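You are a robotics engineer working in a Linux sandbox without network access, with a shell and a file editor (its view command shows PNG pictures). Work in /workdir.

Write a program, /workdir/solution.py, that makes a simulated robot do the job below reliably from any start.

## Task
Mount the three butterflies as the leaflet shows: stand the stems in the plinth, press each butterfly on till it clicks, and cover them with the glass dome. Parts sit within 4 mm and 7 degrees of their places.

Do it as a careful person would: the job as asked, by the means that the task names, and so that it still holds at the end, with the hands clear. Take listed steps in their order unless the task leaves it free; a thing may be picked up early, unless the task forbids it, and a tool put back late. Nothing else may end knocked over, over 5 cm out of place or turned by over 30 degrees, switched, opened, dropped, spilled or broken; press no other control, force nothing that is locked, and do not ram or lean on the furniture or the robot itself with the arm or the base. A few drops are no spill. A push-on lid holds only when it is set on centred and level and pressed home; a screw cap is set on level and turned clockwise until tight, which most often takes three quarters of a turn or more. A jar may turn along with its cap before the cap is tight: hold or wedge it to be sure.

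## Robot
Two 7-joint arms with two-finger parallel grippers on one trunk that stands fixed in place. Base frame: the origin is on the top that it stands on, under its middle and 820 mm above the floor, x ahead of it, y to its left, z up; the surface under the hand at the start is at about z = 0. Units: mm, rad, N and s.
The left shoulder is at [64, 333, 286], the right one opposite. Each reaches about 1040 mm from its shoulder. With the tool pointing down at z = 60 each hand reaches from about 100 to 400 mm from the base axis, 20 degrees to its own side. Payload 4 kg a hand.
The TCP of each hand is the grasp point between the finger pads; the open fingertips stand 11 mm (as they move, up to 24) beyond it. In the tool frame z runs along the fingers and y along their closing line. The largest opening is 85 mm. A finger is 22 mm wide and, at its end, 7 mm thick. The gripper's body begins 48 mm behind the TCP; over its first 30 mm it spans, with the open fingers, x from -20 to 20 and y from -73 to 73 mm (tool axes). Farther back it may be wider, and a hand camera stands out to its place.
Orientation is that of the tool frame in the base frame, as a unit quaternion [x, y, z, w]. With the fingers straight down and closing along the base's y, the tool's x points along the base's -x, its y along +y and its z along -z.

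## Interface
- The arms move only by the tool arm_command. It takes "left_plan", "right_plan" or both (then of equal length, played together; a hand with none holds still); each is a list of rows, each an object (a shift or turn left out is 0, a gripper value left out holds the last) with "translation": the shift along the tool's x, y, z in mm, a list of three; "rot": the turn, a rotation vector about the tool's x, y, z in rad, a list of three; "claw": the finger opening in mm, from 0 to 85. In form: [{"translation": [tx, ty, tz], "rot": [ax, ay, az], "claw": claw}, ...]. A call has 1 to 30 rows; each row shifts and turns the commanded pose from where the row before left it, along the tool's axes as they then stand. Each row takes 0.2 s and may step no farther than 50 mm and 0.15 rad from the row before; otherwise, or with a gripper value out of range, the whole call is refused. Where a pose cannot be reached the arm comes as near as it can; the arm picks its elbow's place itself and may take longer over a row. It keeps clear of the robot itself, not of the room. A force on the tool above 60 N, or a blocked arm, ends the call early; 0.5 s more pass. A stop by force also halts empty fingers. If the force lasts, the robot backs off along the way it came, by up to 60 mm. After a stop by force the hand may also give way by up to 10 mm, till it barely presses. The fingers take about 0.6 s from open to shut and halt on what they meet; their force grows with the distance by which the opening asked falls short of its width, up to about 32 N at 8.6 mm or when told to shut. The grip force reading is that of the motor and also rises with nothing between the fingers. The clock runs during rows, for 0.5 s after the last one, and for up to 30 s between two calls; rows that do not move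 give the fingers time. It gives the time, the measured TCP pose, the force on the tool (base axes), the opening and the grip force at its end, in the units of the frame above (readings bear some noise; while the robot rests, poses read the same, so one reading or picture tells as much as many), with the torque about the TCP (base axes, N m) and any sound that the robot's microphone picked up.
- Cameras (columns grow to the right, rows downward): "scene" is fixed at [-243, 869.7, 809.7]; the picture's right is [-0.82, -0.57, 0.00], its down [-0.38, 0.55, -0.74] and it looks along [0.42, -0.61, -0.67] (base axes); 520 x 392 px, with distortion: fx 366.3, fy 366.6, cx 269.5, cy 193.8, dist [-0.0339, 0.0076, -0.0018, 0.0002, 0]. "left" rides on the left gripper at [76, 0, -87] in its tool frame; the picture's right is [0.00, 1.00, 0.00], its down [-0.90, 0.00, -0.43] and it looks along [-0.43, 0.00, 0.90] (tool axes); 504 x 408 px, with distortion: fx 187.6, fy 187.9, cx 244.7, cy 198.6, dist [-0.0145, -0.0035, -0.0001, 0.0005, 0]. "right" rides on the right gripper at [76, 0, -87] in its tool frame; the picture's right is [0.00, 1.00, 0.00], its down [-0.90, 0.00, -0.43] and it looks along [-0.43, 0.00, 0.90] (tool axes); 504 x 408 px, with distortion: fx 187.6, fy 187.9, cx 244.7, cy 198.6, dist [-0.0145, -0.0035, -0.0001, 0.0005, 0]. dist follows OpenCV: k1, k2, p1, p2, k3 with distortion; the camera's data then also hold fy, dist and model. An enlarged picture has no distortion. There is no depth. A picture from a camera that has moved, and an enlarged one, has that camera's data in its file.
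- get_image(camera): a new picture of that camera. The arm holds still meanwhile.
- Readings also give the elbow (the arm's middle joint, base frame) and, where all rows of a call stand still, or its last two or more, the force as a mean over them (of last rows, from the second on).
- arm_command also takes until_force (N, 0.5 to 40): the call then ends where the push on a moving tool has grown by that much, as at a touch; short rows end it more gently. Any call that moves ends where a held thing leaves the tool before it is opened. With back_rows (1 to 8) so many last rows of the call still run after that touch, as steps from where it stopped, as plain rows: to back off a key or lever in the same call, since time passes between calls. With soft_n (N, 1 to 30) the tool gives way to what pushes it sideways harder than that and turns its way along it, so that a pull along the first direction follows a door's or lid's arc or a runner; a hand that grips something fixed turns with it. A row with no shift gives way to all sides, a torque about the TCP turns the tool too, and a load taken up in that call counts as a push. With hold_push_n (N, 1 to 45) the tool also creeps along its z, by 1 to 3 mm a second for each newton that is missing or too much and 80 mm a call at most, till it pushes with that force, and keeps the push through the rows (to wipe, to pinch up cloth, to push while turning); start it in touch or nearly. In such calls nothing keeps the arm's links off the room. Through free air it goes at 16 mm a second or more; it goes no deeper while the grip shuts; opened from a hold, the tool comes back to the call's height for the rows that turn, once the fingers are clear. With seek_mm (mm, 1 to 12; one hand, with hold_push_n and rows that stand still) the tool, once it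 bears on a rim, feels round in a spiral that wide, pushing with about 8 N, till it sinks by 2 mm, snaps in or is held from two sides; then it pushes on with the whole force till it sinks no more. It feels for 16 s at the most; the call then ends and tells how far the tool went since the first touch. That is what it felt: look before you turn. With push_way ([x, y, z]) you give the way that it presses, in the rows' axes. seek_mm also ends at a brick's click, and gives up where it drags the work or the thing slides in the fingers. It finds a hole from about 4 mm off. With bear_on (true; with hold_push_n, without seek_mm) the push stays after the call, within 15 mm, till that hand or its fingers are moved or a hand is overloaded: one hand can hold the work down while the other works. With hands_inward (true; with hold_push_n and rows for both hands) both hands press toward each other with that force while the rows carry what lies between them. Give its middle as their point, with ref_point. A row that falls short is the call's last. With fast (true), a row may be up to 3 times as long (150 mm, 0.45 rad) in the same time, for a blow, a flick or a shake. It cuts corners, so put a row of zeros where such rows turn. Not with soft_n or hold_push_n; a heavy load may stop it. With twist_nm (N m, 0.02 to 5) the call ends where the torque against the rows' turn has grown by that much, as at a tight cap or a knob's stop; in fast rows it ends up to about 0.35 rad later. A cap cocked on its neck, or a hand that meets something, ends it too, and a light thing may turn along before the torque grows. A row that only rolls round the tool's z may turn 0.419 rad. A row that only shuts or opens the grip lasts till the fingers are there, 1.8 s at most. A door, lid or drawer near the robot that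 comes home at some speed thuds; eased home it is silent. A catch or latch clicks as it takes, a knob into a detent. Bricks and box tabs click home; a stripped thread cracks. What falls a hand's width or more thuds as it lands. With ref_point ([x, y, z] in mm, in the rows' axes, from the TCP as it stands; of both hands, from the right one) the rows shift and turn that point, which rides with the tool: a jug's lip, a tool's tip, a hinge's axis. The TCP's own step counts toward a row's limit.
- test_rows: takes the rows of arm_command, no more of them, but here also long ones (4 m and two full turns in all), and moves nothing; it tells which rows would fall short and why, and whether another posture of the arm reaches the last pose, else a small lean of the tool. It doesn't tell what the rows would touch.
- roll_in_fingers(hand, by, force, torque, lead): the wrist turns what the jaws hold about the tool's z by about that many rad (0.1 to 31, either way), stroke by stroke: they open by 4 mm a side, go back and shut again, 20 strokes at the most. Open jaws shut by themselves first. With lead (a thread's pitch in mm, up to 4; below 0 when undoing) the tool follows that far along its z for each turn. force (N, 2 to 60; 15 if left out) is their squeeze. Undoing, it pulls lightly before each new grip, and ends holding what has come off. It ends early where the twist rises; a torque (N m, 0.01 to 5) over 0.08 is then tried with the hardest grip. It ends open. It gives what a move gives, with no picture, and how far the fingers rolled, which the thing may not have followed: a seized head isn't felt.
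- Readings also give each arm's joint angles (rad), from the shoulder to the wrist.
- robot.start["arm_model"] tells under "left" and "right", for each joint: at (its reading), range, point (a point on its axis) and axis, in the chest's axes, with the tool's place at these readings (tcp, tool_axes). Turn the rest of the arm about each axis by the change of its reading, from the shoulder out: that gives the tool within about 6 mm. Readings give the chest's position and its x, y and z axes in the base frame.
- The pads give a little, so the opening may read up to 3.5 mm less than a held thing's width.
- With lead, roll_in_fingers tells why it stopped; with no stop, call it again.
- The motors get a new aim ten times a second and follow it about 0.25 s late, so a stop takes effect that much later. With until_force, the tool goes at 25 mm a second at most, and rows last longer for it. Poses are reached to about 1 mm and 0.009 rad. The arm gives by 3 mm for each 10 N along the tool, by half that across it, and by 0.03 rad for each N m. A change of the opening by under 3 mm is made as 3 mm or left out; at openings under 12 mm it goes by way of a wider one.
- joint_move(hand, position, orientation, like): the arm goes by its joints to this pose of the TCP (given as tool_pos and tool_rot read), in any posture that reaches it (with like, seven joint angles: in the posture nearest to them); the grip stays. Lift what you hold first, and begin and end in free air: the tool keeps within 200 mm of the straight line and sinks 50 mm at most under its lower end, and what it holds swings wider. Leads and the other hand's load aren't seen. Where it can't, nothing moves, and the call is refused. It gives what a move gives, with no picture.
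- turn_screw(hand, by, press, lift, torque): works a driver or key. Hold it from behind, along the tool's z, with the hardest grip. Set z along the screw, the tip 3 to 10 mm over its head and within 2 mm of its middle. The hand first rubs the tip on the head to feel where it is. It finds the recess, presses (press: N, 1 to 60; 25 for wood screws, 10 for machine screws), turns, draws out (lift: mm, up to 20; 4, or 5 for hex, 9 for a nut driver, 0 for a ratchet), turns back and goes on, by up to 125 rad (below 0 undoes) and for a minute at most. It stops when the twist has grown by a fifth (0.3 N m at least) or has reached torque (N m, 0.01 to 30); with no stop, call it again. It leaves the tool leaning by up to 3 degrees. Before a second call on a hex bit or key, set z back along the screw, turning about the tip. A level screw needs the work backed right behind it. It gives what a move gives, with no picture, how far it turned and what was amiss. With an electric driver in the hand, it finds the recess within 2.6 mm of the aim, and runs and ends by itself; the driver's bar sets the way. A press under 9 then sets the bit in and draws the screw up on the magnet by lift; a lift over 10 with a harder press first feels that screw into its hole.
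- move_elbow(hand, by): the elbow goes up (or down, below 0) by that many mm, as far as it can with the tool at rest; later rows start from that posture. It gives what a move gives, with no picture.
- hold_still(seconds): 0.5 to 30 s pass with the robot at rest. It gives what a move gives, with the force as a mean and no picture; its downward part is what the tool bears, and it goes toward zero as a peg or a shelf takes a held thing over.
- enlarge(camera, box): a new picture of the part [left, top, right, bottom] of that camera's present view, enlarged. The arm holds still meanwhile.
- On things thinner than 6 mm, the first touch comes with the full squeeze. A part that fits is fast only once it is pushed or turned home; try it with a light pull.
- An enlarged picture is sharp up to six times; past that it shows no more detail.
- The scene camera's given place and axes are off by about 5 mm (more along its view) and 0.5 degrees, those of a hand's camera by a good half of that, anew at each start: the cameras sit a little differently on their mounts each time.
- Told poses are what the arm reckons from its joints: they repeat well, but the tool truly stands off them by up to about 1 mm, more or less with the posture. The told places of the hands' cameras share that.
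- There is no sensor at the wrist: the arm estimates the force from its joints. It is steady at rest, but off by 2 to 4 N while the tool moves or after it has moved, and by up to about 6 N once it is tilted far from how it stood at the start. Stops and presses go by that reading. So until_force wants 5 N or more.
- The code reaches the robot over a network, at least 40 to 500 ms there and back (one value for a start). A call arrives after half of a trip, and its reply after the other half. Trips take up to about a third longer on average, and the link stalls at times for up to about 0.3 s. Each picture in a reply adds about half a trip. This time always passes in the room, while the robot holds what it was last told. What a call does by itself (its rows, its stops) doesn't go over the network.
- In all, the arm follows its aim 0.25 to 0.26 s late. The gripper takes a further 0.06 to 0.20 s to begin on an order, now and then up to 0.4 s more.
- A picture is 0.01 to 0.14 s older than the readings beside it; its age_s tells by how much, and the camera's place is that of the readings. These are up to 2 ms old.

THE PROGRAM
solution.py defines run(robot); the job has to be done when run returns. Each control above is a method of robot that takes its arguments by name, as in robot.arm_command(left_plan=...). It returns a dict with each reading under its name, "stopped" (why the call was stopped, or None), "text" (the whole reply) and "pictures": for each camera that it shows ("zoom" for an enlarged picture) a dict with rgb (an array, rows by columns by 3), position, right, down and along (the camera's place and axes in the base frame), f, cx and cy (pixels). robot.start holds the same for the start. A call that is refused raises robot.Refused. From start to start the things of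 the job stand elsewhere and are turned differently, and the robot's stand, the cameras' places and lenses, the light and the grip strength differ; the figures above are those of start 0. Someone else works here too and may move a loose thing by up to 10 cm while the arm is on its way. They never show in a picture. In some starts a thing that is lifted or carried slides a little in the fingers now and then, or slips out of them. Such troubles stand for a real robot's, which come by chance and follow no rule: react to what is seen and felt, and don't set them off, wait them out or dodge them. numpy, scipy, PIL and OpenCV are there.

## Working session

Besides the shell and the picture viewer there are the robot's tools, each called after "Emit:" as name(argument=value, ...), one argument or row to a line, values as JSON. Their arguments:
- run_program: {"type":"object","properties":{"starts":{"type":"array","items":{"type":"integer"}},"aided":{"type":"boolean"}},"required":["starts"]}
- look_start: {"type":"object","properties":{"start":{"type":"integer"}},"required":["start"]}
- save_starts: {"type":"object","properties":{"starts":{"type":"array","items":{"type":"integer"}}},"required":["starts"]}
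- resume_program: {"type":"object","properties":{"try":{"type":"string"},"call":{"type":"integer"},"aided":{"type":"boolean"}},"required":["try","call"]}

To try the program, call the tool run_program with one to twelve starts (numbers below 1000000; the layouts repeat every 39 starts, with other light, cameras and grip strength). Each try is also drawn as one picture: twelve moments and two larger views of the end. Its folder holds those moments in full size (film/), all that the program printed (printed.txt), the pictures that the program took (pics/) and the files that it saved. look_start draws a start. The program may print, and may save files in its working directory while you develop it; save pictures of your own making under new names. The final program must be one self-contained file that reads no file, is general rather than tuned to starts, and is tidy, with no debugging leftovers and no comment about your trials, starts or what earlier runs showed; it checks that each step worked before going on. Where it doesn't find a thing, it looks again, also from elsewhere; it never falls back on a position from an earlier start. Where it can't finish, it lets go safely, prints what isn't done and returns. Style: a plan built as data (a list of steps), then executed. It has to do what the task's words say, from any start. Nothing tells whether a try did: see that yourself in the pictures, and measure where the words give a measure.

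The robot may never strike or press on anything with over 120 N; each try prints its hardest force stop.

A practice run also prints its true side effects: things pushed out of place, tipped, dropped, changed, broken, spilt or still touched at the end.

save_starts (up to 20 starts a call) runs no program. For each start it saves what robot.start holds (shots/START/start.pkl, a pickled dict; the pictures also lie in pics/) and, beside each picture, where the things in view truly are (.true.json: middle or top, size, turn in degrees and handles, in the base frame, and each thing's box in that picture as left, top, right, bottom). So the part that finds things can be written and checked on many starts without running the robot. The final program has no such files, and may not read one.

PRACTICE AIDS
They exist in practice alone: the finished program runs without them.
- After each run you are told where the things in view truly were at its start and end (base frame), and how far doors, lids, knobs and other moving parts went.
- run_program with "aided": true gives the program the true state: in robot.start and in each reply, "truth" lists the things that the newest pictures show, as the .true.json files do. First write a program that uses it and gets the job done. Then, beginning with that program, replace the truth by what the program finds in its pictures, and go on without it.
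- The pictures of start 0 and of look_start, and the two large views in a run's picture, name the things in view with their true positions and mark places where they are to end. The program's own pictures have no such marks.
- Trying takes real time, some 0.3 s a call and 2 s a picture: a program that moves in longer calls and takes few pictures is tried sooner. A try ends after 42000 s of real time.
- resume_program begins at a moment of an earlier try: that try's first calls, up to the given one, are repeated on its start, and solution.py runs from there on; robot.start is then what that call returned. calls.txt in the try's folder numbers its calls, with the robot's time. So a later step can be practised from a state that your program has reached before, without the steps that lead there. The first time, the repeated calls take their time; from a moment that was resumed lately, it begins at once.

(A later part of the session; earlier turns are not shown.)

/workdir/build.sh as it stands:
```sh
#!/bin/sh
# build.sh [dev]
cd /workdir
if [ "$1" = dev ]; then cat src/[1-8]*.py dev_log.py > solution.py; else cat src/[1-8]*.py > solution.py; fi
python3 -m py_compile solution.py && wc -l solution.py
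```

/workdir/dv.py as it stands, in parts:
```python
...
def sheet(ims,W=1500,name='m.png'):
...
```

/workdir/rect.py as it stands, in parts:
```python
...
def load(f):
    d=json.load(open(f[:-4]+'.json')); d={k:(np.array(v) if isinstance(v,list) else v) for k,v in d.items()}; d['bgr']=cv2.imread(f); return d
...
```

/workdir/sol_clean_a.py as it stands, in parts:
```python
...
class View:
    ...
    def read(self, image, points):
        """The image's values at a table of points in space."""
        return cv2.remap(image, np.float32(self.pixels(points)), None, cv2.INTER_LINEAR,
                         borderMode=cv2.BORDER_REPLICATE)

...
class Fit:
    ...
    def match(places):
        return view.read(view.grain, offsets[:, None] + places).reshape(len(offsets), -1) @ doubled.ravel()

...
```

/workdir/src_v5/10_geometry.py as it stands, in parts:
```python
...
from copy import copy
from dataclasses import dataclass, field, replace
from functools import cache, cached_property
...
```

```bash
cd /workdir; for f in runs/0[123]*/printed.txt; do grep -n -B2 -E "^  #.*left the tool" $f | sed "s#^#${f:5:12} #" | sed 's/stopped in row \([0-9]*\) .*/LEFT row \1/' | cut -c1-130; done | grep -v -e '--$' | grep -v ' F[0-9]' | tail -60; grep -n -v -e "arm_command$" -e "enlarge$" -e "move_elbow$" runs/031_start153/calls.txt runs/031_start154/calls.txt | head -20
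```

```text
019_start47/ 292-  #284 r rows 9 {'until_force': 10} [240.0, -16.6, 192.1] F[0.3, 0.1, -0.2] gap 34.0 q7 0.545  
019_start47/ 293-  #285 r rows 1  [239.7, -16.2, 192.1] F[1.4, 0.4, 0.5] gap 23.1 q7 0.564  
019_start47/ 294:  #286 r rows 25  [239.8, -16.3, 232.8] F[1.3, -0.5, -1.8] gap 0.0 q7 0.529 LEFT row 7
022_start101 288-  #280 r rows 1  [228.9, -28.3, 191.6] F[2.3, -2.0, 0.1] gap 33.6 q7 -1.363  
022_start101 289-  #281 r rows 1  [228.6, -29.0, 190.8] F[2.8, -1.7, -0.2] gap 23.2 q7 -1.363  
022_start101 290:  #282 r rows 25  [228.8, -28.6, 226.1] F[2.4, -1.4, -0.8] gap 0.0 q7 -1.321 LEFT row 6
022_start101 320-  #313 r rows 1  [235.3, -21.9, 192.1] F[1.8, 0.2, -0.1] gap 33.6 q7 -0.915  
022_start101 321-  #314 r rows 1  [235.4, -21.7, 192.1] F[1.8, 0.8, 0.1] gap 23.2 q7 -0.915  
022_start101 322:  #315 r rows 25  [234.2, -21.7, 266.6] F[2.5, -0.7, -1.2] gap 0.0 q7 -0.958 LEFT row 13
022_start79/ 87-  #67 r rows 9 {'until_force': 10} [319.6, -202.1, 119.4] F[0.4, -0.2, 0.9] gap 16.3 q7 -0.115  
022_start79/ 88-  #68 r rows 1  [319.6, -201.1, 119.4] F[0.8, -0.8, 2.2] gap 5.5 q7 -0.126  
022_start79/ 89:  #69 r rows 6  [319.1, -200.7, 152.2] F[0.1, -0.5, -0.9] gap 0.0 q7 -0.127 LEFT row 6
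022_start85/ 193-  #178 r rows 4  [305.9, -428.3, 80.7] F[-0.1, 3.2, 1.2] gap 4.8 q7 -0.316  
022_start85/ 194-F149 glance plinth [ 325.8 -307.1    7.9] tilt 0.1 yaw 2.5 q 0.76 sh [0.76] seen [0.53] pics [80] moved 1.7 err [
022_start85/ 195:  #180 r rows 4  [312.9, -345.8, 122.7] F[1.0, 3.2, 2.3] gap 0.0 q7 -0.71 LEFT row 4
022_start95/ 365-  #361 r rows 9 {'until_force': 10} [205.9, -93.1, 192.9] F[1.1, 0.6, 0.7] gap 33.7 q7 -1.11  
022_start95/ 366-  #362 r rows 1  [205.9, -93.2, 193.2] F[0.4, -0.1, 1.6] gap 23.8 q7 -1.108  
022_start95/ 367:  #363 r rows 25  [206.0, -92.6, 253.4] F[1.0, 0.1, 0.5] gap 0.0 q7 -1.023 LEFT row 11
026_start66/ 180-  #156 l rows 9 {'until_force': 10} [196.1, -183.1, 68.0] F[-0.3, -0.1, 0.1] gap 16.1 el 30  
026_start66/ 181-  #157 l rows 1  [196.0, -183.0, 67.9] F[-0.3, 0.0, -0.1] gap 5.5 el 30  
026_start66/ 182:  #158 l rows 6  [196.4, -183.9, 100.4] F[2.8, 0.1, 0.0] gap 0.0 el 31 LEFT row 6
026_start66/ 464-  #444 r rows 9 {'until_force': 10} [274.6, -70.1, 192.6] F[1.4, -1.4, 2.2] gap 34.1 el 90  
026_start66/ 465-  #445 r rows 1  [274.7, -70.1, 192.8] F[1.5, -1.4, 2.4] gap 23.1 el 89  
026_start66/ 466:  #446 r rows 25  [274.4, -70.7, 247.7] F[1.5, -0.1, 0.2] gap 0.0 el 69 LEFT row 10
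029_start58/ 135-  #116 l rows 9 {'until_force': 10} [344.7, -196.3, 67.6] F[2.8, 0.6, -2.8] gap 16.8 el 30  
029_start58/ 136-  #117 l rows 1  [344.7, -196.8, 68.0] F[2.3, -1.2, -1.7] gap 5.6 el 30  
029_start58/ 137:  #118 l rows 6  [344.1, -196.1, 95.1] F[-0.1, -1.7, -2.5] gap 0.0 el 29 LEFT row 6
029_start60/ 148-F105 glance plinth [ 275.2 -305.3    7.2] tilt 0.3 yaw 0.1 q 0.92 sh [0.92] seen [0.91] pics [51] moved 1.0 err [
029_start60/ 149-F106 glance dome [293.5 -63.3   7.9] tilt 0.1 yaw 0.0 q 0.86 sh [0.86] seen [0.53] pics [52] moved 0.8 err [ 1.5 
029_start60/ 150:  #123 l rows 2  [221.6, -229.0, 120.2] F[-0.8, -1.0, 0.7] gap 0.0 el 22 LEFT row 2
030_start73/ 177-  #158 l rows 9 {'until_force': 10} [278.3, -203.7, 71.0] F[1.0, -0.2, -1.4] gap 16.0 el 26  
030_start73/ 178-  #159 l rows 1  [278.4, -203.9, 71.3] F[0.9, -0.2, -1.3] gap 5.9 el 26  
030_start73/ 179:  #160 l rows 6  [277.6, -203.4, 96.5] F[2.1, -0.8, -2.1] gap 0.0 el 26 LEFT row 5
030_start73/ 417-  #401 l rows 10  [296.3, 180.6, 320.5] F[1.7, -0.5, -1.2] gap 4.9 el 30  
030_start73/ 418-  #402 l rows 10  [299.7, 124.8, 318.5] F[1.1, 0.8, -2.7] gap 4.9 el 1  
030_start73/ 419:  #403 l rows 10  [303.6, 70.4, 317.0] F[0.8, 0.0, -2.4] gap 0.0 el 23 LEFT row 10
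030_start85/ 141-  #127 r rows 6  [368.4, -203.2, 153.0] F[-0.4, 2.3, -0.2] gap 6.0 el 12  
030_start85/ 142-F158 glance plinth [ 325.  -305.5    7.6] tilt 0.1 yaw 0.1 q 0.91 sh [0.91] seen [0.92] pics [68] moved 0.3 err [
030_start85/ 143:  #129 r rows 8  [350.5, -304.5, 154.8] F[-0.2, 2.2, 0.7] gap 0.0 el 4 LEFT row 8
030_start85/ 399-  #359 r rows 9 {'until_force': 10} [275.6, -70.7, 67.8] F[2.1, 1.6, 0.4] gap 15.6 el 5  
030_start85/ 400-  #360 r rows 1  [275.6, -70.6, 68.0] F[2.2, 1.7, 0.5] gap 6.0 el 6  
030_start85/ 401:  #361 r rows 6  [275.4, -70.2, 101.1] F[0.0, 0.4, 1.8] gap 0.0 el 4 LEFT row 6
030_start95/ 329-  #301 l rows 2  [368.2, -191.4, 62.9] F[1.0, 1.1, 0.4] gap 50.5 el 43  
030_start95/ 330-  #302 l rows 9 {'until_force': 10} [367.2, -181.7, 29.8] F[-0.1, 1.5, 1.2] gap 50.5 el 47  
030_start95/ 331:  #303 l rows 1  [373.2, -185.4, 39.0] F[0.1, 0.9, 0.5] gap 0.0 el 46 LEFT row 1
030_start95/ 332-Setback: LEFT row 1
030_start95/ 333:  #304 l rows 6  [374.2, -188.7, 53.9] F[0.5, 0.1, 0.5] gap 0.0 el 44 LEFT row 2
030_start95/ 365-  #342 l rows 1  [352.6, -170.3, 28.3] F[-1.4, 2.1, 0.1] gap 45.9 el 32  
030_start95/ 366-  #343 l rows 4  [352.8, -170.6, 51.5] F[-0.2, 1.0, -1.0] gap 45.9 el 32  
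030_start95/ 367:  #344 l rows 8  [352.9, -169.7, 52.8] F[1.0, 1.9, -0.6] gap 0.0 el 32 LEFT row 1
030_start95/ 486-  #475 l rows 1  [342.7, -176.7, 36.8] F[-1.0, 0.8, 0.0] gap 12.5 el 39  
030_start95/ 487-  #476 l rows 4  [343.1, -176.6, 60.5] F[-1.2, 1.1, -0.4] gap 12.5 el 39  
030_start95/ 488:  #477 l rows 11  [341.5, -165.7, 90.2] F[-0.2, 2.0, 0.4] gap 0.0 el 41 LEFT row 9
030_start95/ 697-  #686 r rows 9 {'until_force': 10} [204.1, -93.7, 192.9] F[0.7, 1.1, 0.4] gap 33.7 el 227  
030_start95/ 698-  #687 r rows 1  [204.2, -93.7, 193.2] F[0.4, 0.7, 0.3] gap 23.8 el 227  
030_start95/ 699:  #688 r rows 25  [204.0, -93.7, 220.2] F[1.3, 1.2, -0.1] gap 0.0 el 225 LEFT row 5
```

```bash
cd /workdir; sed -i 's/from dataclasses import dataclass, field, replace/from dataclasses import dataclass, replace/' src/10_geometry.py; ./build.sh dev
```

```text
1812 solution.py
```

Emit:
run_program(
  starts=[154,125,153],
  aided=true,
)

```text
start 154: the program ran to its end; ended at 917 s after 579 calls; force stops 0; side effects: none; picture: runs/032_start154/film.png
truly, at the start (base frame, mm): long brass stem middle [315.0, -203.0, 65.0], turned -90.0 degrees; medium brass stem middle [239.0, -203.0, 50.0], turned -90.0 degrees; short brass stem middle [282.0, -19.0, 23.0], turned -78.0 degrees; glass dome middle [275.0, -112.0, 98.0], turned -90.0 degrees; blue enamel butterfly middle [189.0, -402.0, 15.0], turned 24.0 degrees; orange enamel butterfly middle [297.0, -421.0, 38.0], turned -90.0 degrees; yellow enamel butterfly middle [255.0, -421.0, 38.0], turned -90.0 degrees; oil diffuser plug middle [618.0, -640.0, 260.0], turned -90.0 degrees; lavender oil bottle pump middle [349.0, -715.0, 157.0], slid to -0.0 (shut 0.0, open 14.0); wax warmer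 plug middle [618.0, 50.0, 260.0], turned -90.0 degrees; oil diffuser lid middle [490.0, -700.0, 108.0], turned to -0.0 degrees (shut 0.0, open 100.0); battery charger plug middle [618.0, -505.0, 260.0], turned -90.0 degrees; curling wand plug middle [618.0, -440.0, 260.0], turned -90.0 degrees; nail lamp plug middle [618.0, -150.0, 260.0], turned -90.0 degrees; oil diffuser cord middle [603.0, -629.0, 83.0]; lavender oil bottle middle [355.0, -715.0, 67.0], turned -90.0 degrees
truly, at the end (base frame, mm): long brass stem middle [295.0, -305.0, 67.0], turned -15.0 degrees; medium brass stem middle [264.0, -287.0, 52.0], turned -15.0 degrees; short brass stem middle [264.0, -324.0, 37.0], turned 161.0 degrees; glass dome middle [275.0, -306.0, 114.0], turned -90.0 degrees; blue enamel butterfly middle [295.0, -305.0, 131.0], turned 91.0 degrees; orange enamel butterfly middle [264.0, -287.0, 101.0], turned -90.0 degrees; yellow enamel butterfly middle [264.0, -324.0, 71.0], turned -90.0 degrees; lavender oil bottle pump middle [349.0, -715.0, 157.0], slid to -0.0 (shut 0.0, open 14.0); hair dryer switch middle [313.0, 263.0, 48.0], turned to -0.0 degrees (shut 0.0, open 50.0); roller heater lid middle [484.0, 215.0, 102.0], turned to -0.0 degrees (shut 0.0, open 95.0); hair dryer middle [295.0, 230.0, 36.0], turned -90.0 degrees; curling wand switch middle [235.0, -530.0, 44.0], turned to -0.0 degrees (shut 0.0, open 50.0); lavender oil bottle middle [355.0, -715.0, 67.0], turned -90.0 degrees; curling wand middle [240.0, -630.0, 18.0], turned -90.0 degrees; roller heater switch middle [415.0, 140.0, 28.0], turned to -0.0 degrees (shut 0.0, open 50.0); oil diffuser lid middle [490.0, -700.0, 108.0], turned to -0.0 degrees (shut 0.0, open 100.0)
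truly, parts that move: lavender oil bottle pump slides from 0 (shut) to 14 (open) mm: -0 at the start, -0 to -0 on the way, -0 at the end; oil diffuser lid turns from 0 (shut) to 100 (open) degrees: -0 at the start, -0 to -0 on the way, -0 at the end; wax heat dial turns from 0 (shut) to 140 (open) degrees: 0 at the start, 0 to 0 on the way, 0 at the end; curling wand switch turns from 0 (shut) to 50 (open) degrees: -0 at the start, -0 to -0 on the way, -0 at the end; ring box lid turns from 0 (shut) to 115 (open) degrees: -0 at the start, -0 to -0 on the way, -0 at the end; nail lamp button slides from 0 (shut) to 3 (open) mm: -0 at the start, -0 to -0 on the way, -0 at the end; roller heater switch turns from 0 (shut) to 50 (open) degrees: -0 at the start, -0 to -0 on the way, -0 at the end; roller heater lid turns from 0 (shut) to 95 (open) degrees: -0 at the start, -0 to -0 on the way, -0 at the end

start 125: the program ran to its end; ended at 697 s after 412 calls; force stops 0; side effects: none; picture: runs/032_start125/film.png
truly, at the start (base frame, mm): long brass stem middle [365.0, -153.0, 65.0], turned -90.0 degrees; medium brass stem middle [289.0, -153.0, 50.0], turned -90.0 degrees; short brass stem middle [327.0, -153.0, 35.0], turned -90.0 degrees; glass dome middle [249.0, -26.0, 96.0], turned -102.0 degrees; blue enamel butterfly middle [244.0, -368.0, 14.0], turned -52.0 degrees; orange enamel butterfly middle [347.0, -371.0, 38.0], turned -90.0 degrees; yellow enamel butterfly middle [305.0, -371.0, 38.0], turned -90.0 degrees; perfume bottle middle [589.0, -483.0, 515.0], turned -92.0 degrees; perfume bottle middle [593.0, -417.0, 517.0], turned -98.0 degrees; perfume bottle middle [574.0, -553.0, 510.0], turned -91.0 degrees; ring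 box middle [600.0, -321.0, 497.0], turned -88.0 degrees; nail lamp plug middle [668.0, -100.0, 260.0], turned -90.0 degrees; battery charger plug middle [668.0, -455.0, 260.0], turned -90.0 degrees; wax warmer plug middle [668.0, 100.0, 260.0], turned -90.0 degrees; curling wand plug middle [668.0, -390.0, 260.0], turned -90.0 degrees; ring box lid middle [599.0, -321.0, 519.0], turned to -0.0 degrees (shut 0.0, open 115.0)
truly, at the end (base frame, mm): long brass stem middle [346.0, -256.0, 67.0], turned -90.0 degrees; medium brass stem middle [314.0, -238.0, 52.0], turned -105.0 degrees; short brass stem middle [314.0, -274.0, 37.0], turned -45.0 degrees; glass dome middle [325.0, -256.0, 114.0], turned -101.0 degrees; blue enamel butterfly middle [346.0, -256.0, 131.0], turned -89.0 degrees; orange enamel butterfly middle [314.0, -238.0, 101.0], turned -91.0 degrees; yellow enamel butterfly middle [314.0, -274.0, 71.0], turned -90.0 degrees; lavender oil bottle pump middle [399.0, -665.0, 157.0], slid to -0.0 (shut 0.0, open 14.0); hair dryer switch middle [363.0, 313.0, 48.0], turned to -0.0 degrees (shut 0.0, open 50.0); roller heater lid middle [534.0, 265.0, 102.0], turned to -0.0 degrees (shut 0.0, open 95.0); hair dryer middle [345.0, 280.0, 36.0], turned -90.0 degrees; curling wand switch middle [285.0, -480.0, 44.0], turned to -0.0 degrees (shut 0.0, open 50.0); lavender oil bottle middle [405.0, -665.0, 67.0], turned -90.0 degrees; perfume bottle middle [574.0, -553.0, 510.0], turned -91.0 degrees; curling wand middle [290.0, -580.0, 18.0], turned -90.0 degrees; roller heater switch middle [465.0, 190.0, 28.0], turned to -0.0 degrees (shut 0.0, open 50.0)
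truly, parts that move: ring box lid turns from 0 (shut) to 115 (open) degrees: -0 at the start, -0 to -0 on the way, -0 at the end; lavender oil bottle pump slides from 0 (shut) to 14 (open) mm: -0 at the start, -0 to -0 on the way, -0 at the end; wax heat dial turns from 0 (shut) to 140 (open) degrees: 0 at the start, 0 to 0 on the way, 0 at the end; curling wand switch turns from 0 (shut) to 50 (open) degrees: -0 at the start, -0 to -0 on the way, -0 at the end; oil diffuser lid turns from 0 (shut) to 100 (open) degrees: -0 at the start, -0 to -0 on the way, -0 at the end; nail lamp button slides from 0 (shut) to 3 (open) mm: -0 at the start, -0 to -0 on the way, -0 at the end; roller heater switch turns from 0 (shut) to 50 (open) degrees: -0 at the start, -0 to -0 on the way, -0 at the end; roller heater lid turns from 0 (shut) to 95 (open) degrees: -0 at the start, -0 to -0 on the way, -0 at the end

start 153: the program ran to its end; ended at 610 s after 368 calls; force stops 0; side effects: none; picture: runs/032_start153/film.png
truly, at the start (base frame, mm): long brass stem middle [315.0, -253.0, 65.0], turned -90.0 degrees; medium brass stem middle [239.0, -253.0, 50.0], turned -90.0 degrees; short brass stem middle [325.0, -84.0, 23.0], turned 174.0 degrees; glass dome middle [225.0, -164.0, 98.0], turned 80.0 degrees; blue enamel butterfly middle [213.0, -471.0, 38.0], turned -90.0 degrees; orange enamel butterfly middle [297.0, -471.0, 38.0], turned -90.0 degrees; yellow enamel butterfly middle [255.0, -471.0, 38.0], turned -90.0 degrees; wax warmer plug middle [618.0, 0.0, 260.0], turned -90.0 degrees; perfume bottle middle [543.0, -516.0, 517.0], turned -98.0 degrees; battery charger plug middle [618.0, -555.0, 260.0], turned -90.0 degrees;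 nail lamp plug middle [618.0, -200.0, 260.0], turned -90.0 degrees; curling wand plug middle [618.0, -490.0, 260.0], turned -90.0 degrees; ring box middle [550.0, -421.0, 497.0], turned -88.0 degrees; toothbrush charger plug middle [618.0, -400.0, 260.0], turned -90.0 degrees; lavender oil bottle pump middle [349.0, -765.0, 157.0], slid to -0.0 (shut 0.0, open 14.0); oil diffuser plug middle [618.0, -690.0, 260.0], turned -90.0 degrees
truly, at the end (base frame, mm): long brass stem middle [296.0, -355.0, 67.0], turned -105.0 degrees; medium brass stem middle [264.0, -336.0, 52.0], turned -45.0 degrees; short brass stem middle [264.0, -372.0, 37.0], turned 82.0 degrees; glass dome middle [274.0, -356.0, 114.0], turned 81.0 degrees; blue enamel butterfly middle [296.0, -355.0, 131.0], turned -90.0 degrees; orange enamel butterfly middle [264.0, -336.0, 101.0], turned -89.0 degrees; yellow enamel butterfly middle [264.0, -372.0, 71.0], turned -90.0 degrees; lavender oil bottle pump middle [349.0, -765.0, 157.0], slid to -0.0 (shut 0.0, open 14.0); hair dryer switch middle [313.0, 213.0, 48.0], turned to -0.0 degrees (shut 0.0, open 50.0); roller heater lid middle [484.0, 165.0, 102.0], turned to -0.0 degrees (shut 0.0, open 95.0); hair dryer middle [295.0, 180.0, 36.0], turned -90.0 degrees; curling wand switch middle [235.0, -580.0, 44.0], turned to -0.0 degrees (shut 0.0, open 50.0); lavender oil bottle middle [355.0, -765.0, 67.0], turned -90.0 degrees; curling wand middle [240.0, -680.0, 18.0], turned -90.0 degrees; roller heater switch middle [415.0, 90.0, 28.0], turned to -0.0 degrees (shut 0.0, open 50.0); oil diffuser lid middle [490.0, -750.0, 108.0], turned to -0.0 degrees (shut 0.0, open 100.0)
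truly, parts that move: lavender oil bottle pump slides from 0 (shut) to 14 (open) mm: -0 at the start, -0 to -0 on the way, -0 at the end; wax heat dial turns from 0 (shut) to 140 (open) degrees: 0 at the start, 0 to 0 on the way, 0 at the end; nail lamp button slides from 0 (shut) to 3 (open) mm: -0 at the start, -0 to -0 on the way, -0 at the end; curling wand switch turns from 0 (shut) to 50 (open) degrees: -0 at the start, -0 to -0 on the way, -0 at the end; oil diffuser lid turns from 0 (shut) to 100 (open) degrees: -0 at the start, -0 to -0 on the way, -0 at the end; roller heater switch turns from 0 (shut) to 50 (open) degrees: -0 at the start, -0 to -0 on the way, -0 at the end; roller heater lid turns from 0 (shut) to 95 (open) degrees: -0 at the start, -0 to -0 on the way, -0 at the end; hair dryer switch turns from 0 (shut) to 50 (open) degrees: -0 at the start, -0 to -0 on the way, -0 at the end
```

```bash
cd /workdir; grep -n -B4 "Setback" runs/032_start154/printed.txt | cut -c1-190; echo; grep -n "calibrate" runs/032_*/printed.txt | cut -c1-220; echo; grep -n -A7 "take blue" runs/032_start125/printed.txt | cut -c1-190; grep -n -A6 "take dome" runs/032_start153/printed.txt | cut -c1-190
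```

```text
41-  #25 l rows 9  [322.3, -239.4, 227.6] F[0.3, -1.2, 0.2] gap 85.1 el 34  
42-  #26 l rows 9  [322.3, -239.5, 228.9] F[-0.1, -0.3, 1.0] gap 85.1 el 55  
43-  #27 l elbow el 33 q [1.052, 0.852, -0.237, 0.82, 0.18, 1.48, 1.306]
44-F43 calibrate plinth [ 277.8 -309.8    8.1] tilt 0.0 yaw -0.2 q 0.56 sh [0.95 0.15 0.15 0.98] seen [1. 1. 1. 1.] pics [8, 9, 10, 11] moved 0.4 err [ 2.8 -3.8  0.1] tilt 0
45:Setback: the left camera could not be calibrated
--
318-  #279 l rows 9  [293.9, -100.4, 242.8] F[-0.6, 0.7, 0.8] gap 14.8 el 4  
319-  #280 l rows 9  [294.5, -378.8, 169.5] F[-0.3, 1.0, 1.4] gap 14.8 el 15  
320-  #281 l rows 2  [295.9, -396.5, 109.8] F[-0.8, 0.4, 0.0] gap 14.8 el 16  
321-F240 take orange butterfly [ 296.5 -415.2   19.5] tilt 7.1 yaw -0.1 q 0.43 sh [0.44 0.41] seen [0.96 0.96] pics [102, 103] moved 0.7 err [0.1 3.1 3.3] tilt 0
322:Setback: the orange butterfly is not where it was
--
423-  #387 r rows 9 {'until_force': 10} [195.8, -421.0, 34.7] F[1.4, 0.1, 0.0] gap 51.1 el 1  
424-  #388 r rows 1  [194.9, -421.7, 34.7] F[1.4, 0.5, -0.8] gap 51.1 el 2  
425-  #389 r rows 1  [194.7, -421.8, 35.6] F[0.9, 0.2, 2.5] gap 45.2 el 1  
426-  #390 r rows 4  [194.8, -421.5, 45.5] F[2.7, 0.9, -0.5] gap 8.4 el 4 stopped in row 3 (right hand): the held thing left the tool; the commanded pose is now the measured one 
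427:Setback: stopped in row 3 (right hand): the held thing left the tool; the commanded pose is now the measured one
--
449-  #414 l rows 7  [307.3, 15.3, 315.2] F[0.5, -1.4, 0.2] gap 84.7 el 12  
450-  #415 l rows 7  [303.5, 71.1, 317.5] F[0.8, -1.5, 0.9] gap 84.7 el 9  
451-  #416 l rows 7  [300.7, 125.1, 318.5] F[0.8, -2.5, 0.7] gap 84.7 el 2  
452-  #417 l rows 7  [295.6, 179.9, 320.7] F[0.3, -1.7, 1.2] gap 84.7 el 22  
453:Setback: there is no place to put the blue butterfly down

runs/032_start125/printed.txt:36:F39 calibrate plinth [ 324.1 -256.8    8. ] tilt 0.0 yaw -0.1 q 0.94 sh [0.95 0.92 0.91 0.96] seen [1. 1. 1. 1.] pics [8, 9, 10, 11] moved 3.4 err [-0.9 -0.8 -0. ] tilt 0
runs/032_start125/printed.txt:49:F40 calibrate plinth [ 325.5 -256.     8. ] tilt 0.0 yaw 0.0 q 0.94 sh [0.93 0.93 0.97 0.93] seen [1. 1. 1. 1.] pics [12, 13, 14, 15] moved 1.6 err [0.5 0.  0. ] tilt 0
runs/032_start153/printed.txt:39:F42 calibrate plinth [ 274.  -356.1    8.1] tilt 0.0 yaw -0.0 q 0.91 sh [0.9  0.9  0.9  0.93] seen [1. 1. 1. 1.] pics [8, 9, 10, 11] moved 1.4 err [-1.  -0.1  0.1] tilt 0
runs/032_start153/printed.txt:52:F43 calibrate plinth [ 274.5 -355.8    8.1] tilt 0.0 yaw 0.1 q 0.93 sh [0.93 0.94 0.92 0.94] seen [1. 1. 1. 1.] pics [12, 13, 14, 15] moved 0.6 err [-0.5  0.2  0.1] tilt 0
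runs/032_start154/printed.txt:44:F43 calibrate plinth [ 277.8 -309.8    8.1] tilt 0.0 yaw -0.2 q 0.56 sh [0.95 0.15 0.15 0.98] seen [1. 1. 1. 1.] pics [8, 9, 10, 11] moved 0.4 err [ 2.8 -3.8  0.1] tilt 0
runs/032_start154/printed.txt:45:Setback: the left camera could not be calibrated
runs/032_start154/printed.txt:74:F62 calibrate plinth [ 275.2 -305.9    8. ] tilt 0.0 yaw -0.1 q 0.93 sh [0.93 0.91 0.92 0.97] seen [1. 1. 1. 1.] pics [20, 21, 22, 23] moved 3.1 err [ 0.2  0.1 -0. ] tilt 0
runs/032_start154/printed.txt:87:F63 calibrate plinth [ 275.  -305.4    8. ] tilt 0.0 yaw 0.0 q 0.92 sh [0.92 0.9  0.95 0.91] seen [1. 1. 1. 1.] pics [24, 25, 26, 27] moved 0.5 err [0.  0.6 0. ] tilt 0

318:F166 take blue butterfly [ 259.6 -354.    15.4] tilt 97.5 yaw -141.1 q 0.71 sh [0.76 0.64] seen [1.   0.78] pics [98, 99] moved 2.0 err [-0.2  0.1 -0.5] tilt 99
319-  #300 l rows 5  [231.8, -375.7, 64.7] F[0.5, 1.6, 0.2] gap 50.8 el 49  
320-  #301 l rows 10 {'until_force': 10} [225.3, -381.1, 29.4] F[1.5, 1.4, 3.4] gap 51.1 el 48  
321-  #302 l rows 1  [225.7, -381.3, 30.7] F[1.4, 0.3, 4.7] gap 45.8 el 49  
322-  #303 l rows 4  [225.3, -381.1, 50.9] F[1.4, 1.3, -1.1] gap 45.8 el 47  
323-F167 glance dome [258.7 -35.1   7.1] tilt 7.4 yaw 135.1 q 0.90 sh [0.9] seen [0.64] pics [100] moved 0.7 err [ 1.3 -1.3 -0.1] tilt 7
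324-  #305 l rows 4  [233.7, -371.3, 149.4] F[0.0, 0.9, 0.6] gap 45.8 el 41  
325-  #306 l rows 11  [317.5, -235.5, 205.7] F[1.4, 1.7, -0.6] gap 45.8 el 112  
--
332:F168 take blue butterfly [385.5 -74.5 224.4] tilt 59.0 yaw -98.2 q 0.81 sh [0.79 0.84] seen [0.99 0.67] pics [101, 102] moved 1.8 err [-0.9  0.8 -0.3] tilt 59
333-  #315 r rows 3  [394.4, -138.4, 264.0] F[2.3, -1.7, -1.1] gap 14.7 el 18  
334-  #316 r rows 9 {'until_force': 10} [389.9, -109.1, 245.6] F[2.5, -1.6, -2.0] gap 14.7 el 24  
335-  #317 r rows 1  [389.9, -109.2, 245.6] F[2.5, -1.3, -1.8] gap 4.9 el 24  
336-  #318 l rows 1  [400.1, -100.0, 259.2] F[3.2, 2.2, 0.5] gap 56.3 el 16  
337-  #319 l rows 6  [421.8, -62.0, 284.8] F[0.8, 1.4, -1.0] gap 56.3 el 14  
338-  #320 l rows 8  [396.1, 34.7, 296.7] F[1.9, 1.7, -0.4] gap 56.3 el 14  
339-  #321 l rows 8  [370.6, 132.9, 308.6] F[0.5, -0.4, 0.3] gap 56.3 el 14  
356:F182 take dome [ 224.7 -163.8    8.3] tilt 0.0 yaw 0.0 q 0.77 sh [0.79 0.75] seen [1. 1.] pics [110, 111] moved 0.8 err [-0.3  0.2 -0.2] tilt 0
357-  #322 r rows 2  [233.1, -169.7, 228.3] F[-1.9, -1.2, 1.0] gap 34.0 el 4  
358-  #323 r rows 9 {'until_force': 10} [228.9, -165.6, 193.5] F[-0.8, -1.3, 1.2] gap 34.0 el 14  
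359-  #324 r rows 1  [228.7, -165.7, 193.6] F[-1.2, -1.6, 1.8] gap 23.6 el 14  
360-  #325 r rows 25  [228.7, -166.2, 341.7] F[-1.8, 1.0, -4.5] gap 23.6 el 15  
361-F183 glance plinth [ 275.  -355.4    7.8] tilt 0.3 yaw 0.1 q 0.86 sh [0.86] seen [0.48] pics [112] moved 0.6
362-  #327 r rows 2  [228.3, -166.6, 381.1] F[0.4, -0.5, -5.2] gap 23.6 el 18  
```

```bash
cd /workdir; cat dv.py; ls runs/031_start154/pics | grep png | head -70 | tr '\n' ' '
```

```text
import glob,json,pickle,time,sys
exec(''.join(open(f).read() for f in sorted(glob.glob('/workdir/src/[1-8]*.py'))))
def vload(f,doubt=0.5):
    p=json.load(open(f[:-4]+'.json')); p['rgb']=cv2.imread(f)[...,::-1]; return View(p,eye_of(p),[],doubt)
def draw(view,bodies,slip=None,sc=2,scenery=(),crop=False,solids=()):
    v=copy(view)
    if slip is not None: v.eye=view.eye@twist(slip)
    im=cv2.resize(np.uint8(np.clip(view.rgb[...,::-1]*255,0,255)),None,fx=sc,fy=sc,interpolation=cv2.INTER_CUBIC)
    allp=[]
    for b in bodies:
        P,al,ac,w=outline(b,v.eye[:3,3]); sh=v.shows(P,scenery); uv=(v.pixels(P)+.5)*sc-.5
        for q,s in zip(uv,sh):
            if abs(q).max()<5000: cv2.circle(im,tuple(int(round(t*16)) for t in q),16,(255,0,255) if s else (255,255,0),-1,cv2.LINE_AA,4)
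        allp.append(uv)
    for s in solids:
        if s.is_round:
            a=np.linspace(0,2*np.pi,25); L=[np.c_[s.half[0]*np.cos(a),s.half[0]*np.sin(a),0*a+z*s.half[2]] for z in (-1,1)]
        else:
            L=[np.array([[1,1,z],[1,-1,z],[-1,-1,z],[-1,1,z],[1,1,z]])*s.half for z in (-1,1)]+[np.array([[x,y,-1],[x,y,1]])*s.half for x in(-1,1) for y in (-1,1)]
        for l in L:
            P=carry(s.frame,l)
            if (((P-v.eye[:3,3])@v.eye[:3,2])>5).all(): cv2.polylines(im,[np.int32((v.pixels(P)+.5)*sc)],False,(0,255,0),1)
    if crop and allp:
        a=np.vstack(allp); lo=np.maximum(a.min(0)-25,0).astype(int); hi=(a.max(0)+25).astype(int); c=im[lo[1]:max(hi[1],0),lo[0]:max(hi[0],0)]
        if c.size: im=c
    return im
def sheet(ims,W=1500,name='m.png'):
    rows=[];cur=[];w=0
    for i in ims:
        if w+i.shape[1]>W and cur: rows.append(cur);cur=[];w=0
        cur.append(i);w+=i.shape[1]+3
    rows.append(cur)
    R=[np.hstack([np.pad(i,((0,max(j.shape[0] for j in r)-i.shape[0]+3),(0,3),(0,0))) for i in r]) for r in rows]
    M=max(r.shape[1] for r in R)
    cv2.imwrite('/workdir/'+name,np.vstack([np.pad(r,((0,0),(0,M-r.shape[1]),(0,0))) for r in R]))
def desc(b): return f"{b.name} {np.round(b.pose[:3,3],2)} z{np.round(b.pose[:3,2],3)} tilt {tilt(b.pose):.1f} yaw {np.degrees(np.arctan2(-b.pose[0,1],b.pose[1,1])):.1f}"
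np.set_printoptions(precision=2,suppress=True,linewidth=160)
def rectify(view,frame,ra,rb,s=14,grid=2,slip=None):
    """frame: y right, z up, plane x=0"""
    v=copy(view)
    if slip is not None: v.eye=view.eye@twist(slip)
    A=np.arange(ra[0],ra[1],1/s);Bv=np.arange(rb[1],rb[0],-1/s)
    P=frame[:3,3]+A[None,:,None]*frame[:3,1]+Bv[:,None,None]*frame[:3,2]
    im=np.uint8(np.clip(cv2.remap(v.rgb[...,::-1].copy(),np.float32(v.pixels(P)),None,cv2.INTER_CUBIC),0,1)**.8*255); ov=im.copy()
    for t in range(int(np.ceil(ra[0]/grid))*grid,ra[1],grid):
        x=int(round((t-ra[0])*s)); cv2.line(ov,(x,0),(x,im.shape[0]),(255,255,0),1)
        for o in (im,ov): cv2.putText(o,str(t),(x+1,10),0,.33,(0,0,255))
    for t in range(int(np.ceil(rb[0]/grid))*grid,rb[1],grid):
        y=int(round((rb[1]-t)*s)); cv2.line(ov,(0,y),(im.shape[1],y),(255,255,0),1)
        for o in (im,ov): cv2.putText(o,str(t),(0,y-1),0,.33,(0,0,255))
    return cv2.addWeighted(im,.75,ov,.25,0)
000_left.png 000_right.png 000_scene.png 007_zoom.png 008_zoom.png 009_zoom.png 011_zoom.png 012_zoom.png 013_zoom.png 014_zoom.png 016_zoom.png 020_zoom.png 026_zoom.png 028_zoom.png 035_zoom.png 047_zoom.png 048_zoom.png 049_zoom.png 051_zoom.png 052_zoom.png 053_zoom.png 054_zoom.png 056_zoom.png 057_zoom.png 059_zoom.png 067_zoom.png 073_zoom.png 076_zoom.png 081_zoom.png 089_zoom.png 094_zoom.png 096_zoom.png 101_zoom.png 106_zoom.png 107_zoom.png 108_zoom.png 109_zoom.png 110_zoom.png 111_zoom.png 112_zoom.png 113_zoom.png 114_zoom.png 115_zoom.png 116_zoom.png 117_zoom.png 118_zoom.png 120_zoom.png 121_zoom.png 122_zoom.png 123_zoom.png 125_zoom.png 126_zoom.png 127_zoom.png 128_zoom.png 129_zoom.png 130_zoom.png 132_zoom.png 133_zoom.png 134_zoom.png 138_zoom.png 139_zoom.png 143_zoom.png 144_zoom.png 162_zoom.png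 163_zoom.png 164_zoom.png 165_zoom.png 166_zoom.png 167_zoom.png 168_zoom.png 
```

```bash
cd /workdir; grep -n "orange" runs/032_start154/printed.txt | cut -c1-190 | head -20; echo; sed -n 419,500p runs/032_start154/printed.txt | grep -v -e review -e find_plinth | cut -c1-170
```

```text
96:F69 find orange butterfly [ 215.2 -418.3   12.1] tilt 7.1 yaw 0.3 q 0.33 sh [0.33 0.32 0.   0.21 0.35 0.42 0.   0.36] seen [0.93 0.93 0.   0.93 0.98 0.75 0.   0.42] pics [32, 33, 34, 35, 
97:F70 find orange butterfly [ 255.6 -419.6   17.4] tilt 0.6 yaw 0.5 q 0.59 sh [0.68 0.66 0.   0.7  0.47 0.35 0.   0.77] seen [1.   1.   0.   1.   1.   0.64 0.   0.03] pics [32, 33, 34, 35, 
98:F71 find orange butterfly [ 298.  -416.7   19.2] tilt 3.7 yaw -1.0 q 0.67 sh [0.7  0.7  0.   0.65 0.66 0.57 0.   0.  ] seen [1.   1.   0.   0.86 1.   0.55 0.   0.  ] pics [32, 33, 34, 35,
103:F76 find orange butterfly [ 255.4 -419.3   17.8] tilt 0.7 yaw 0.1 q 0.62 sh [0.68 0.57] seen [1. 1.] pics [42, 43] moved 0.5 err [-41.5   1.5   1.8] tilt 0
321:F240 take orange butterfly [ 296.5 -415.2   19.5] tilt 7.1 yaw -0.1 q 0.43 sh [0.44 0.41] seen [0.96 0.96] pics [102, 103] moved 0.7 err [0.1 3.1 3.3] tilt 0
322:Setback: the orange butterfly is not where it was
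346:F265 check_on orange butterfly [ 297.3 -419.5   17.4] tilt 1.4 yaw -0.5 q 0.64 sh [0.67 0.61] seen [1. 1.] pics [120, 121] moved 3.2 err [0.3 1.  1.4] tilt 0
353:F267 take orange butterfly [ 297.6 -421.5   17.4] tilt 3.4 yaw -0.3 q 0.67 sh [0.75 0.59] seen [1. 1.] pics [123, 124] moved 0.3 err [0.5 0.8 1.4] tilt 0
378:F274 fit_held orange butterfly [ 264.3 -288.2   99. ] tilt 4.5 yaw -0.4 q 0.70 sh [0.79 0.79 0.47] seen [0.63 0.63 0.52] pics [128, 130, 131] moved 2.8 err [ 0.5  0.  -0.1] tilt 4
391:F278 fit_held orange butterfly [ 263.6 -288.2  102.1] tilt 0.9 yaw -0.4 q 0.72 sh [0.8  0.78 0.53] seen [0.64 0.65 0.47] pics [132, 134, 135] moved 0.4 err [ 0.5 -0.6  0.1] tilt 0
406:F280 review orange butterfly [ 264.5 -287.3   78.8] tilt 0.4 yaw -0.0 q 0.76 sh [0.75 0.77] seen [1.   0.95] pics [136, 137] moved 0.9 err [ 0.6 -0.4 -0.2] tilt 0
443:F305 review orange butterfly [ 264.3 -287.5   79. ] tilt 0.4 yaw 0.3 q 0.72 sh [0.76 0.68] seen [1. 1.] pics [147, 148] moved 0.4 err [ 0.4  0.4 -0. ] tilt 0
469:F329 review orange butterfly [ 264.3 -287.6   78.9] tilt 0.4 yaw 0.3 q 0.74 sh [0.76 0.71] seen [1. 1.] pics [161, 162] moved 0.1 err [ 0.3  0.3 -0.1] tilt 0
557:F355 review orange butterfly [ 264.  -287.2   78.6] tilt 0.3 yaw 0.6 q 0.74 sh [0.86 0.63] seen [0.96 1.  ] pics [190, 191] moved 0.3 err [ 0.1 -0.1 -0.4] tilt 0
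608:F375 review orange butterfly [ 263.9 -287.3   78.4] tilt 0.3 yaw 0.3 q 0.67 sh [0.78 0.57] seen [0.99 1.  ] pics [208, 209] moved 0.2 err [-0.  -0.2 -0.6] tilt 0

  #382 r rows 7  [236.2, -525.6, 204.4] F[1.0, 1.1, 0.6] gap 51.1 el 1  
  #383 r rows 7  [197.1, -441.8, 77.6] F[1.7, 0.3, -1.4] gap 51.1 el 13  
F286 take blue butterfly [ 179.9 -381.2   14.2] tilt 88.1 yaw -66.0 q 0.80 sh [0.84 0.75] seen [1.   0.99] pics [139, 140] moved 1.8 err [-0.3  0.6 -0.1] tilt 88
  #386 r rows 2  [196.1, -435.6, 66.3] F[0.8, 1.4, -1.4] gap 51.1 el 10  
  #387 r rows 9 {'until_force': 10} [195.8, -421.0, 34.7] F[1.4, 0.1, 0.0] gap 51.1 el 1  
  #388 r rows 1  [194.9, -421.7, 34.7] F[1.4, 0.5, -0.8] gap 51.1 el 2  
  #389 r rows 1  [194.7, -421.8, 35.6] F[0.9, 0.2, 2.5] gap 45.2 el 1  
  #390 r rows 4  [194.8, -421.5, 45.5] F[2.7, 0.9, -0.5] gap 8.4 el 4 stopped in row 3 (right hand): the held thing left the tool; the commanded pose is now the measured 
Setback: stopped in row 3 (right hand): the held thing left the tool; the commanded pose is now the measured one
  #391 l rows 1  [296.2, 179.5, 320.8] F[-0.5, -0.8, -0.2] gap 84.7 el 21  
  #392 r rows 20  [193.6, -422.2, 242.6] F[0.6, 1.0, -0.7] gap 0.0 el 5  
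  #393 r rows 10  [234.9, -515.6, 286.6] F[1.7, 1.0, -1.2] gap 0.0 el 3  
  #394 r rows 10  [273.8, -610.2, 330.5] F[0.2, 0.8, -0.9] gap 0.0 el 1  
  #395 l rows 7  [299.6, 125.0, 319.1] F[0.0, 1.2, 0.7] gap 84.7 el 2  
  #396 l rows 7  [304.0, 70.7, 317.7] F[-0.4, 1.4, 0.4] gap 84.7 el 9  
  #397 l rows 7  [306.1, 14.8, 315.6] F[-0.5, 1.1, 0.9] gap 84.7 el 14  
  #398 l rows 7  [311.7, -39.5, 313.9] F[0.7, 0.7, 1.4] gap 84.7 el 7  
  #399 r rows 7  [323.8, -449.9, 312.7] F[1.3, 0.5, -0.6] gap 0.0 el 4  
F287 check_on board [ 275.3 -249.7    0.4] tilt 0.0 yaw -0.1 q 0.95 sh [0.95 0.95] seen [1.   0.99] pics [143, 144] moved 0.1
F304 register plinth [ 275.  -305.9    7.9] tilt 0.0 yaw 0.1 q 0.80 sh [0.85 0.76] seen [0.59 0.63] pics [147, 148] moved 0.1
F310 check_on dome [ 275.1 -111.2    8.9] tilt 0.1 yaw -0.0 q 0.78 sh [0.78 0.79] seen [1.   0.88] pics [149, 150] moved 0.2 err [0.1 0.6 0.4] tilt 0
  #414 l rows 7  [307.3, 15.3, 315.2] F[0.5, -1.4, 0.2] gap 84.7 el 12  
  #415 l rows 7  [303.5, 71.1, 317.5] F[0.8, -1.5, 0.9] gap 84.7 el 9  
  #416 l rows 7  [300.7, 125.1, 318.5] F[0.8, -2.5, 0.7] gap 84.7 el 2  
  #417 l rows 7  [295.6, 179.9, 320.7] F[0.3, -1.7, 1.2] gap 84.7 el 22  
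Setback: there is no place to put the blue butterfly down
  #418 l rows 1  [295.7, 179.8, 320.7] F[0.2, -1.9, 1.3] gap 84.7 el 21  
  #419 r rows 1  [323.7, -450.0, 312.6] F[1.0, 0.6, -0.8] gap 0.0 el 4  
  #420 r rows 5  [274.2, -609.6, 330.7] F[0.0, -0.7, 0.9] gap 0.0 el 1  
  #421 r rows 1  [274.3, -609.8, 331.5] F[0.3, -0.2, -0.1] gap 85.1 el 1  
  #422 l rows 7  [299.2, 124.7, 319.1] F[-0.6, 0.3, 1.1] gap 84.7 el 1  
  #423 l rows 7  [303.0, 70.6, 317.6] F[-0.4, 0.6, 0.7] gap 84.7 el 10  
  #424 l rows 7  [307.6, 14.8, 315.6] F[-0.7, 0.7, -0.6] gap 84.7 el 15  
  #425 l rows 7  [309.6, -39.5, 313.8] F[-0.6, 1.3, 0.2] gap 84.7 el 8  
  #426 r rows 5  [324.3, -448.4, 313.4] F[1.7, 2.1, 0.8] gap 85.1 el 4  
F311 check_on board [ 275.2 -249.8    0.5] tilt 0.0 yaw -0.0 q 0.96 sh [0.96 0.97] seen [0.98 0.96] pics [157, 158] moved 0.1
F328 register plinth [ 275.  -306.     7.9] tilt 0.0 yaw 0.2 q 0.81 sh [0.85 0.77] seen [0.57 0.64] pics [161, 162] moved 0.1
F334 check_on dome [ 274.9 -111.2    8.7] tilt 0.1 yaw -0.0 q 0.78 sh [0.77 0.79] seen [1.   0.91] pics [163, 164] moved 0.2 err [-0.   0.6  0.2] tilt 0
F335 check_on blue butterfly [ 179.6 -380.3   16.3] tilt 98.0 yaw -84.4 q 0.70 sh [0.81 0.59] seen [1.   0.97] pics [169, 170] moved 6.6 err [-0.3  1.   0.2] tilt 97
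  #443 r rows 5  [276.3, -610.4, 329.8] F[1.3, 1.5, -1.2] gap 85.1 el 3  
  #444 l rows 1  [309.6, -39.3, 313.3] F[-0.6, 1.3, 0.1] gap 18.8 el 8  
F336 glance plinth [ 275.  -306.6    7.6] tilt 0.1 yaw 1.4 q 0.91 sh [0.91] seen [0.56] pics [171] moved 0.7
  #446 l rows 8  [248.4, -208.7, 199.9] F[0.5, 1.6, -0.1] gap 18.8 el 30  
  #447 l rows 8  [187.2, -376.8, 87.6] F[0.0, 0.4, 1.1] gap 18.8 el 21  
F337 take blue butterfly [ 180.1 -380.    14. ] tilt 96.4 yaw -84.4 q 0.76 sh [0.82 0.71] seen [0.99 0.97] pics [172, 173] moved 1.8 err [ 0.2  1.2 -1.5] tilt 97
  #450 l rows 2  [188.6, -374.8, 67.6] F[-0.1, -0.3, 1.0] gap 18.8 el 28  
  #451 l rows 9 {'until_force': 10} [183.3, -379.5, 35.0] F[0.8, 1.1, 3.2] gap 18.8 el 26  
  #452 l rows 1  [182.9, -379.1, 35.0] F[1.5, -0.5, 3.9] gap 18.8 el 27  
  #453 l rows 1  [182.4, -377.9, 34.4] F[0.4, 0.2, 3.1] gap 11.6 el 27  
  #454 l rows 4  [183.4, -378.2, 56.6] F[0.6, 0.3, -2.3] gap 11.6 el 25  
  #455 l rows 10  [262.9, -230.1, 217.9] F[-0.3, -0.5, 0.5] gap 11.2 el 40  
  #456 l rows 11  [398.7, 1.2, 259.0] F[-2.2, -0.3, -0.3] gap 11.2 el 12  
  #457 r rows 1  [274.9, -610.2, 329.8] F[0.5, -0.6, 0.2] gap 15.2 el 3  
  #458 r rows 6  [301.2, -419.4, 334.7] F[0.3, 1.2, 0.1] gap 15.2 el 5  
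  #459 r rows 6  [324.8, -229.7, 340.7] F[1.9, 1.3, 0.3] gap 15.2 el 12  
  #460 r rows 5  [361.5, -156.3, 318.6] F[0.1, -0.5, -2.6] gap 15.2 el 12  
  #461 r rows 5  [399.7, -87.8, 296.4] F[0.3, -0.2, -3.2] gap 15.2 el 62  
  #462 r elbow el 14 q [-0.103, 0.272, -0.089, 2.051, -1.052, 1.166, 0.784]
F338 take blue butterfly [398.7 -11.2 248.5] tilt 62.0 yaw -79.7 q 0.73 sh [0.82 0.64] seen [0.86 0.8 ] pics [174, 175] moved 1.7 err [ 0.3  0.4 -1.2] tilt 60
  #465 r rows 10  [400.8, -78.1, 284.2] F[1.7, 0.2, -1.8] gap 15.2 el 21  
  #466 r rows 9 {'until_force': 10} [399.3, -46.3, 267.6] F[2.3, 0.6, -2.0] gap 15.2 el 28  
  #467 r rows 1  [399.6, -46.7, 267.3] F[0.6, 1.3, -1.6] gap 4.8 el 28  
  #468 l rows 1  [399.3, 1.1, 258.4] F[-1.6, 0.4, 0.8] gap 22.4 el 11  
  #469 l rows 6  [398.7, 36.5, 293.9] F[-2.3, -0.2, -1.2] gap 22.4 el 11  
```

```bash
cd /workdir; python3 - <<'E'
import glob,re
for f in sorted(glob.glob('runs/0[23]*/printed.txt')):
    L=open(f).read().split('\n')
    for i,l in enumerate(L):
        if re.match(r'F\d+ take',l) and re.search(r'gap 5[01]\.',L[i+1]):
            out=[]
            for m in L[i+1:i+40]:
                if re.match(r'F\d+ take',m) or 'Setback' in m: out.append(m[:60]); break
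                g=re.search(r'gap ([\d.]+)',m)
                if g and m.split()[1]==L[i+1].split()[1] and (not out or out[-1]!=g[1]): out.append(g[1])
            print(f[5:17],re.sub(r' sh .*moved',' ',l)[5:120].replace('  ',' '),out)
E
```

```text
022_start95/ take orange butterfly [ 345.4 -219.7  16.9] tilt 97.9 yaw 63.5 q 0.77 0.9 err [ 0.2 -0.2 0.9] tilt 97 ['50.8', '45.9', 'Setback: stopped in row 21 (left hand): the arm was blocked;']
030_start80/ take blue butterfly [ 218.3 -408.5  16.5] tilt 99.3 yaw 172.1 q 0.78 1.5 err [ 0.8 -0.4 -0. ] tilt 99 ['50.8', 'Setback: the fingers met something on their way to the blue ']
030_start80/ take blue butterfly [ 218. -408.9  16.5] tilt 99.3 yaw 172.0 q 0.78 1.7 err [ 0.5 -0.8 -0. ] tilt 99 ['50.8', '8.7', '50.8', 'Setback: the fingers did not get hold of the blue butterfly']
030_start85/ take blue butterfly [ 243.9 -414.4  16.3] tilt 99.5 yaw -91.6 q 0.76 2.0 err [0.3 0.9 0.6] tilt 100 ['50.8', '46.0', 'F414 take blue butterfly [ 322.7 -118.   223.1] tilt 54.7 ya']
030_start86/ take blue butterfly [ 261.8 -354.4  17. ] tilt 99.2 yaw -141.7 q 0.73 1.4 err [ 1. -0.2 0.4] tilt 99 ['50.3', '46.0', 'F190 take blue butterfly [397.8  19.2 218.3] tilt 49.7 yaw -']
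030_start95/ take orange butterfly [ 345.5 -219.9  17. ] tilt 97.9 yaw 63.4 q 0.77 0.8 err [ 0.2 -0.4 1. ] tilt 97 ['50.5', '0.0', 'Setback: stopped in row 1 (left hand): the held thing left t']
030_start95/ take orange butterfly [ 343.8 -216.9  16.2] tilt 98.1 yaw 83.5 q 0.77 0.3 err [0.2 0.7 0.1] tilt 97 ['50.5', '45.9', '0.0', 'Setback: stopped in row 1 (left hand): the held thing left t']
030_start95/ take orange butterfly [ 344.3 -182.4  15.5] tilt 97.8 yaw 85.1 q 0.76 1.1 err [-0.8 0.3 -0.5] tilt 97 ['50.5', '45.9', '54.1', '0.0', 'Setback: dev drop']
032_start125 take blue butterfly [ 259.6 -354.  15.4] tilt 97.5 yaw -141.1 q 0.71 2.0 err [-0.2 0.1 -0.5] tilt 99 ['50.8', '51.1', '45.8', 'F168 take blue butterfly [385.5 -74.5 224.4] tilt 59.0 yaw -']
032_start154 take blue butterfly [ 179.9 -381.2  14.2] tilt 88.1 yaw -66.0 q 0.80 1.8 err [-0.3 0.6 -0.1] tilt 88 ['51.1', '45.2', '8.4', 'Setback: stopped in row 3 (right hand): the held thing left ']
```

```bash
cd /workdir; python3 - <<'E'
import glob,json,numpy as np
for r in ('031_start125','031_start154'):
    print(r)
    for f in sorted(glob.glob(f'runs/{r}/pics/*_zoom.json'),key=lambda f:int(f.split('/')[-1].split('_')[0])):
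        p=json.load(open(f))
        if p['position'][2]<215 and p['along'][2]<-.6: print(f.split('/')[-1][:-10],np.round(p['position']),end='; ')
    print()
E
```

```text
031_start125
110 [ 371. -396.  153.]; 151 [ 338. -377.  153.]; 152 [ 338. -377.  153.]; 163 [ 216. -408.  196.]; 164 [ 241. -218.  211.]; 175 [ 216. -409.  196.]; 187 [ 252. -153.  208.]; 193 [ 249. -154.  191.]; 203 [ 339. -414.  153.]; 207 [ 261. -327.  194.]; 213 [ 260. -330.  206.]; 232 [ 304. -499.  161.]; 240 [ 311. -384.  169.]; 256 [ 311. -384.  169.]; 268 [ 314. -401.  193.]; 283 [ 347. -388.  212.]; 291 [ 346. -407.  186.]; 292 [ 346. -407.  186.]; 298 [ 398. -384.  164.]; 299 [ 398. -384.  164.]; 310 [ 230. -382.  165.]; 327 [ 230. -382.  165.]; 340 [ 167. -406.  171.]; 389 [ 294. -318.  155.]; 438 [ 281. -327.  160.]; 485 [ 284. -309.  150.]; 520 [317. -93. 194.]; 567 [365. -30. 136.]; 568 [366. -30. 136.]; 570 [ 477. -130.  197.]; 578 [ 477. -130.  197.]; 
031_start154
251 [ 375. -349.  181.]; 756 [ 331. -366.  157.]; 
```

```bash
cd /workdir; python3 - <<'E'
from dv import *
import os
ims=[]
for r,ks in (('031_start125',(389,438,485,520,567,578)),('031_start154',(251,756))):
    for k in ks:
        im=cv2.imread(f'runs/{r}/pics/{k}_zoom.png'); im=cv2.resize(im,(370,300)); cv2.putText(im,f'{r[-3:]} {k}',(5,20),0,.6,(0,0,255),2); ims.append(im)
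sheet(ims)
E
```

```text
(no output)
```

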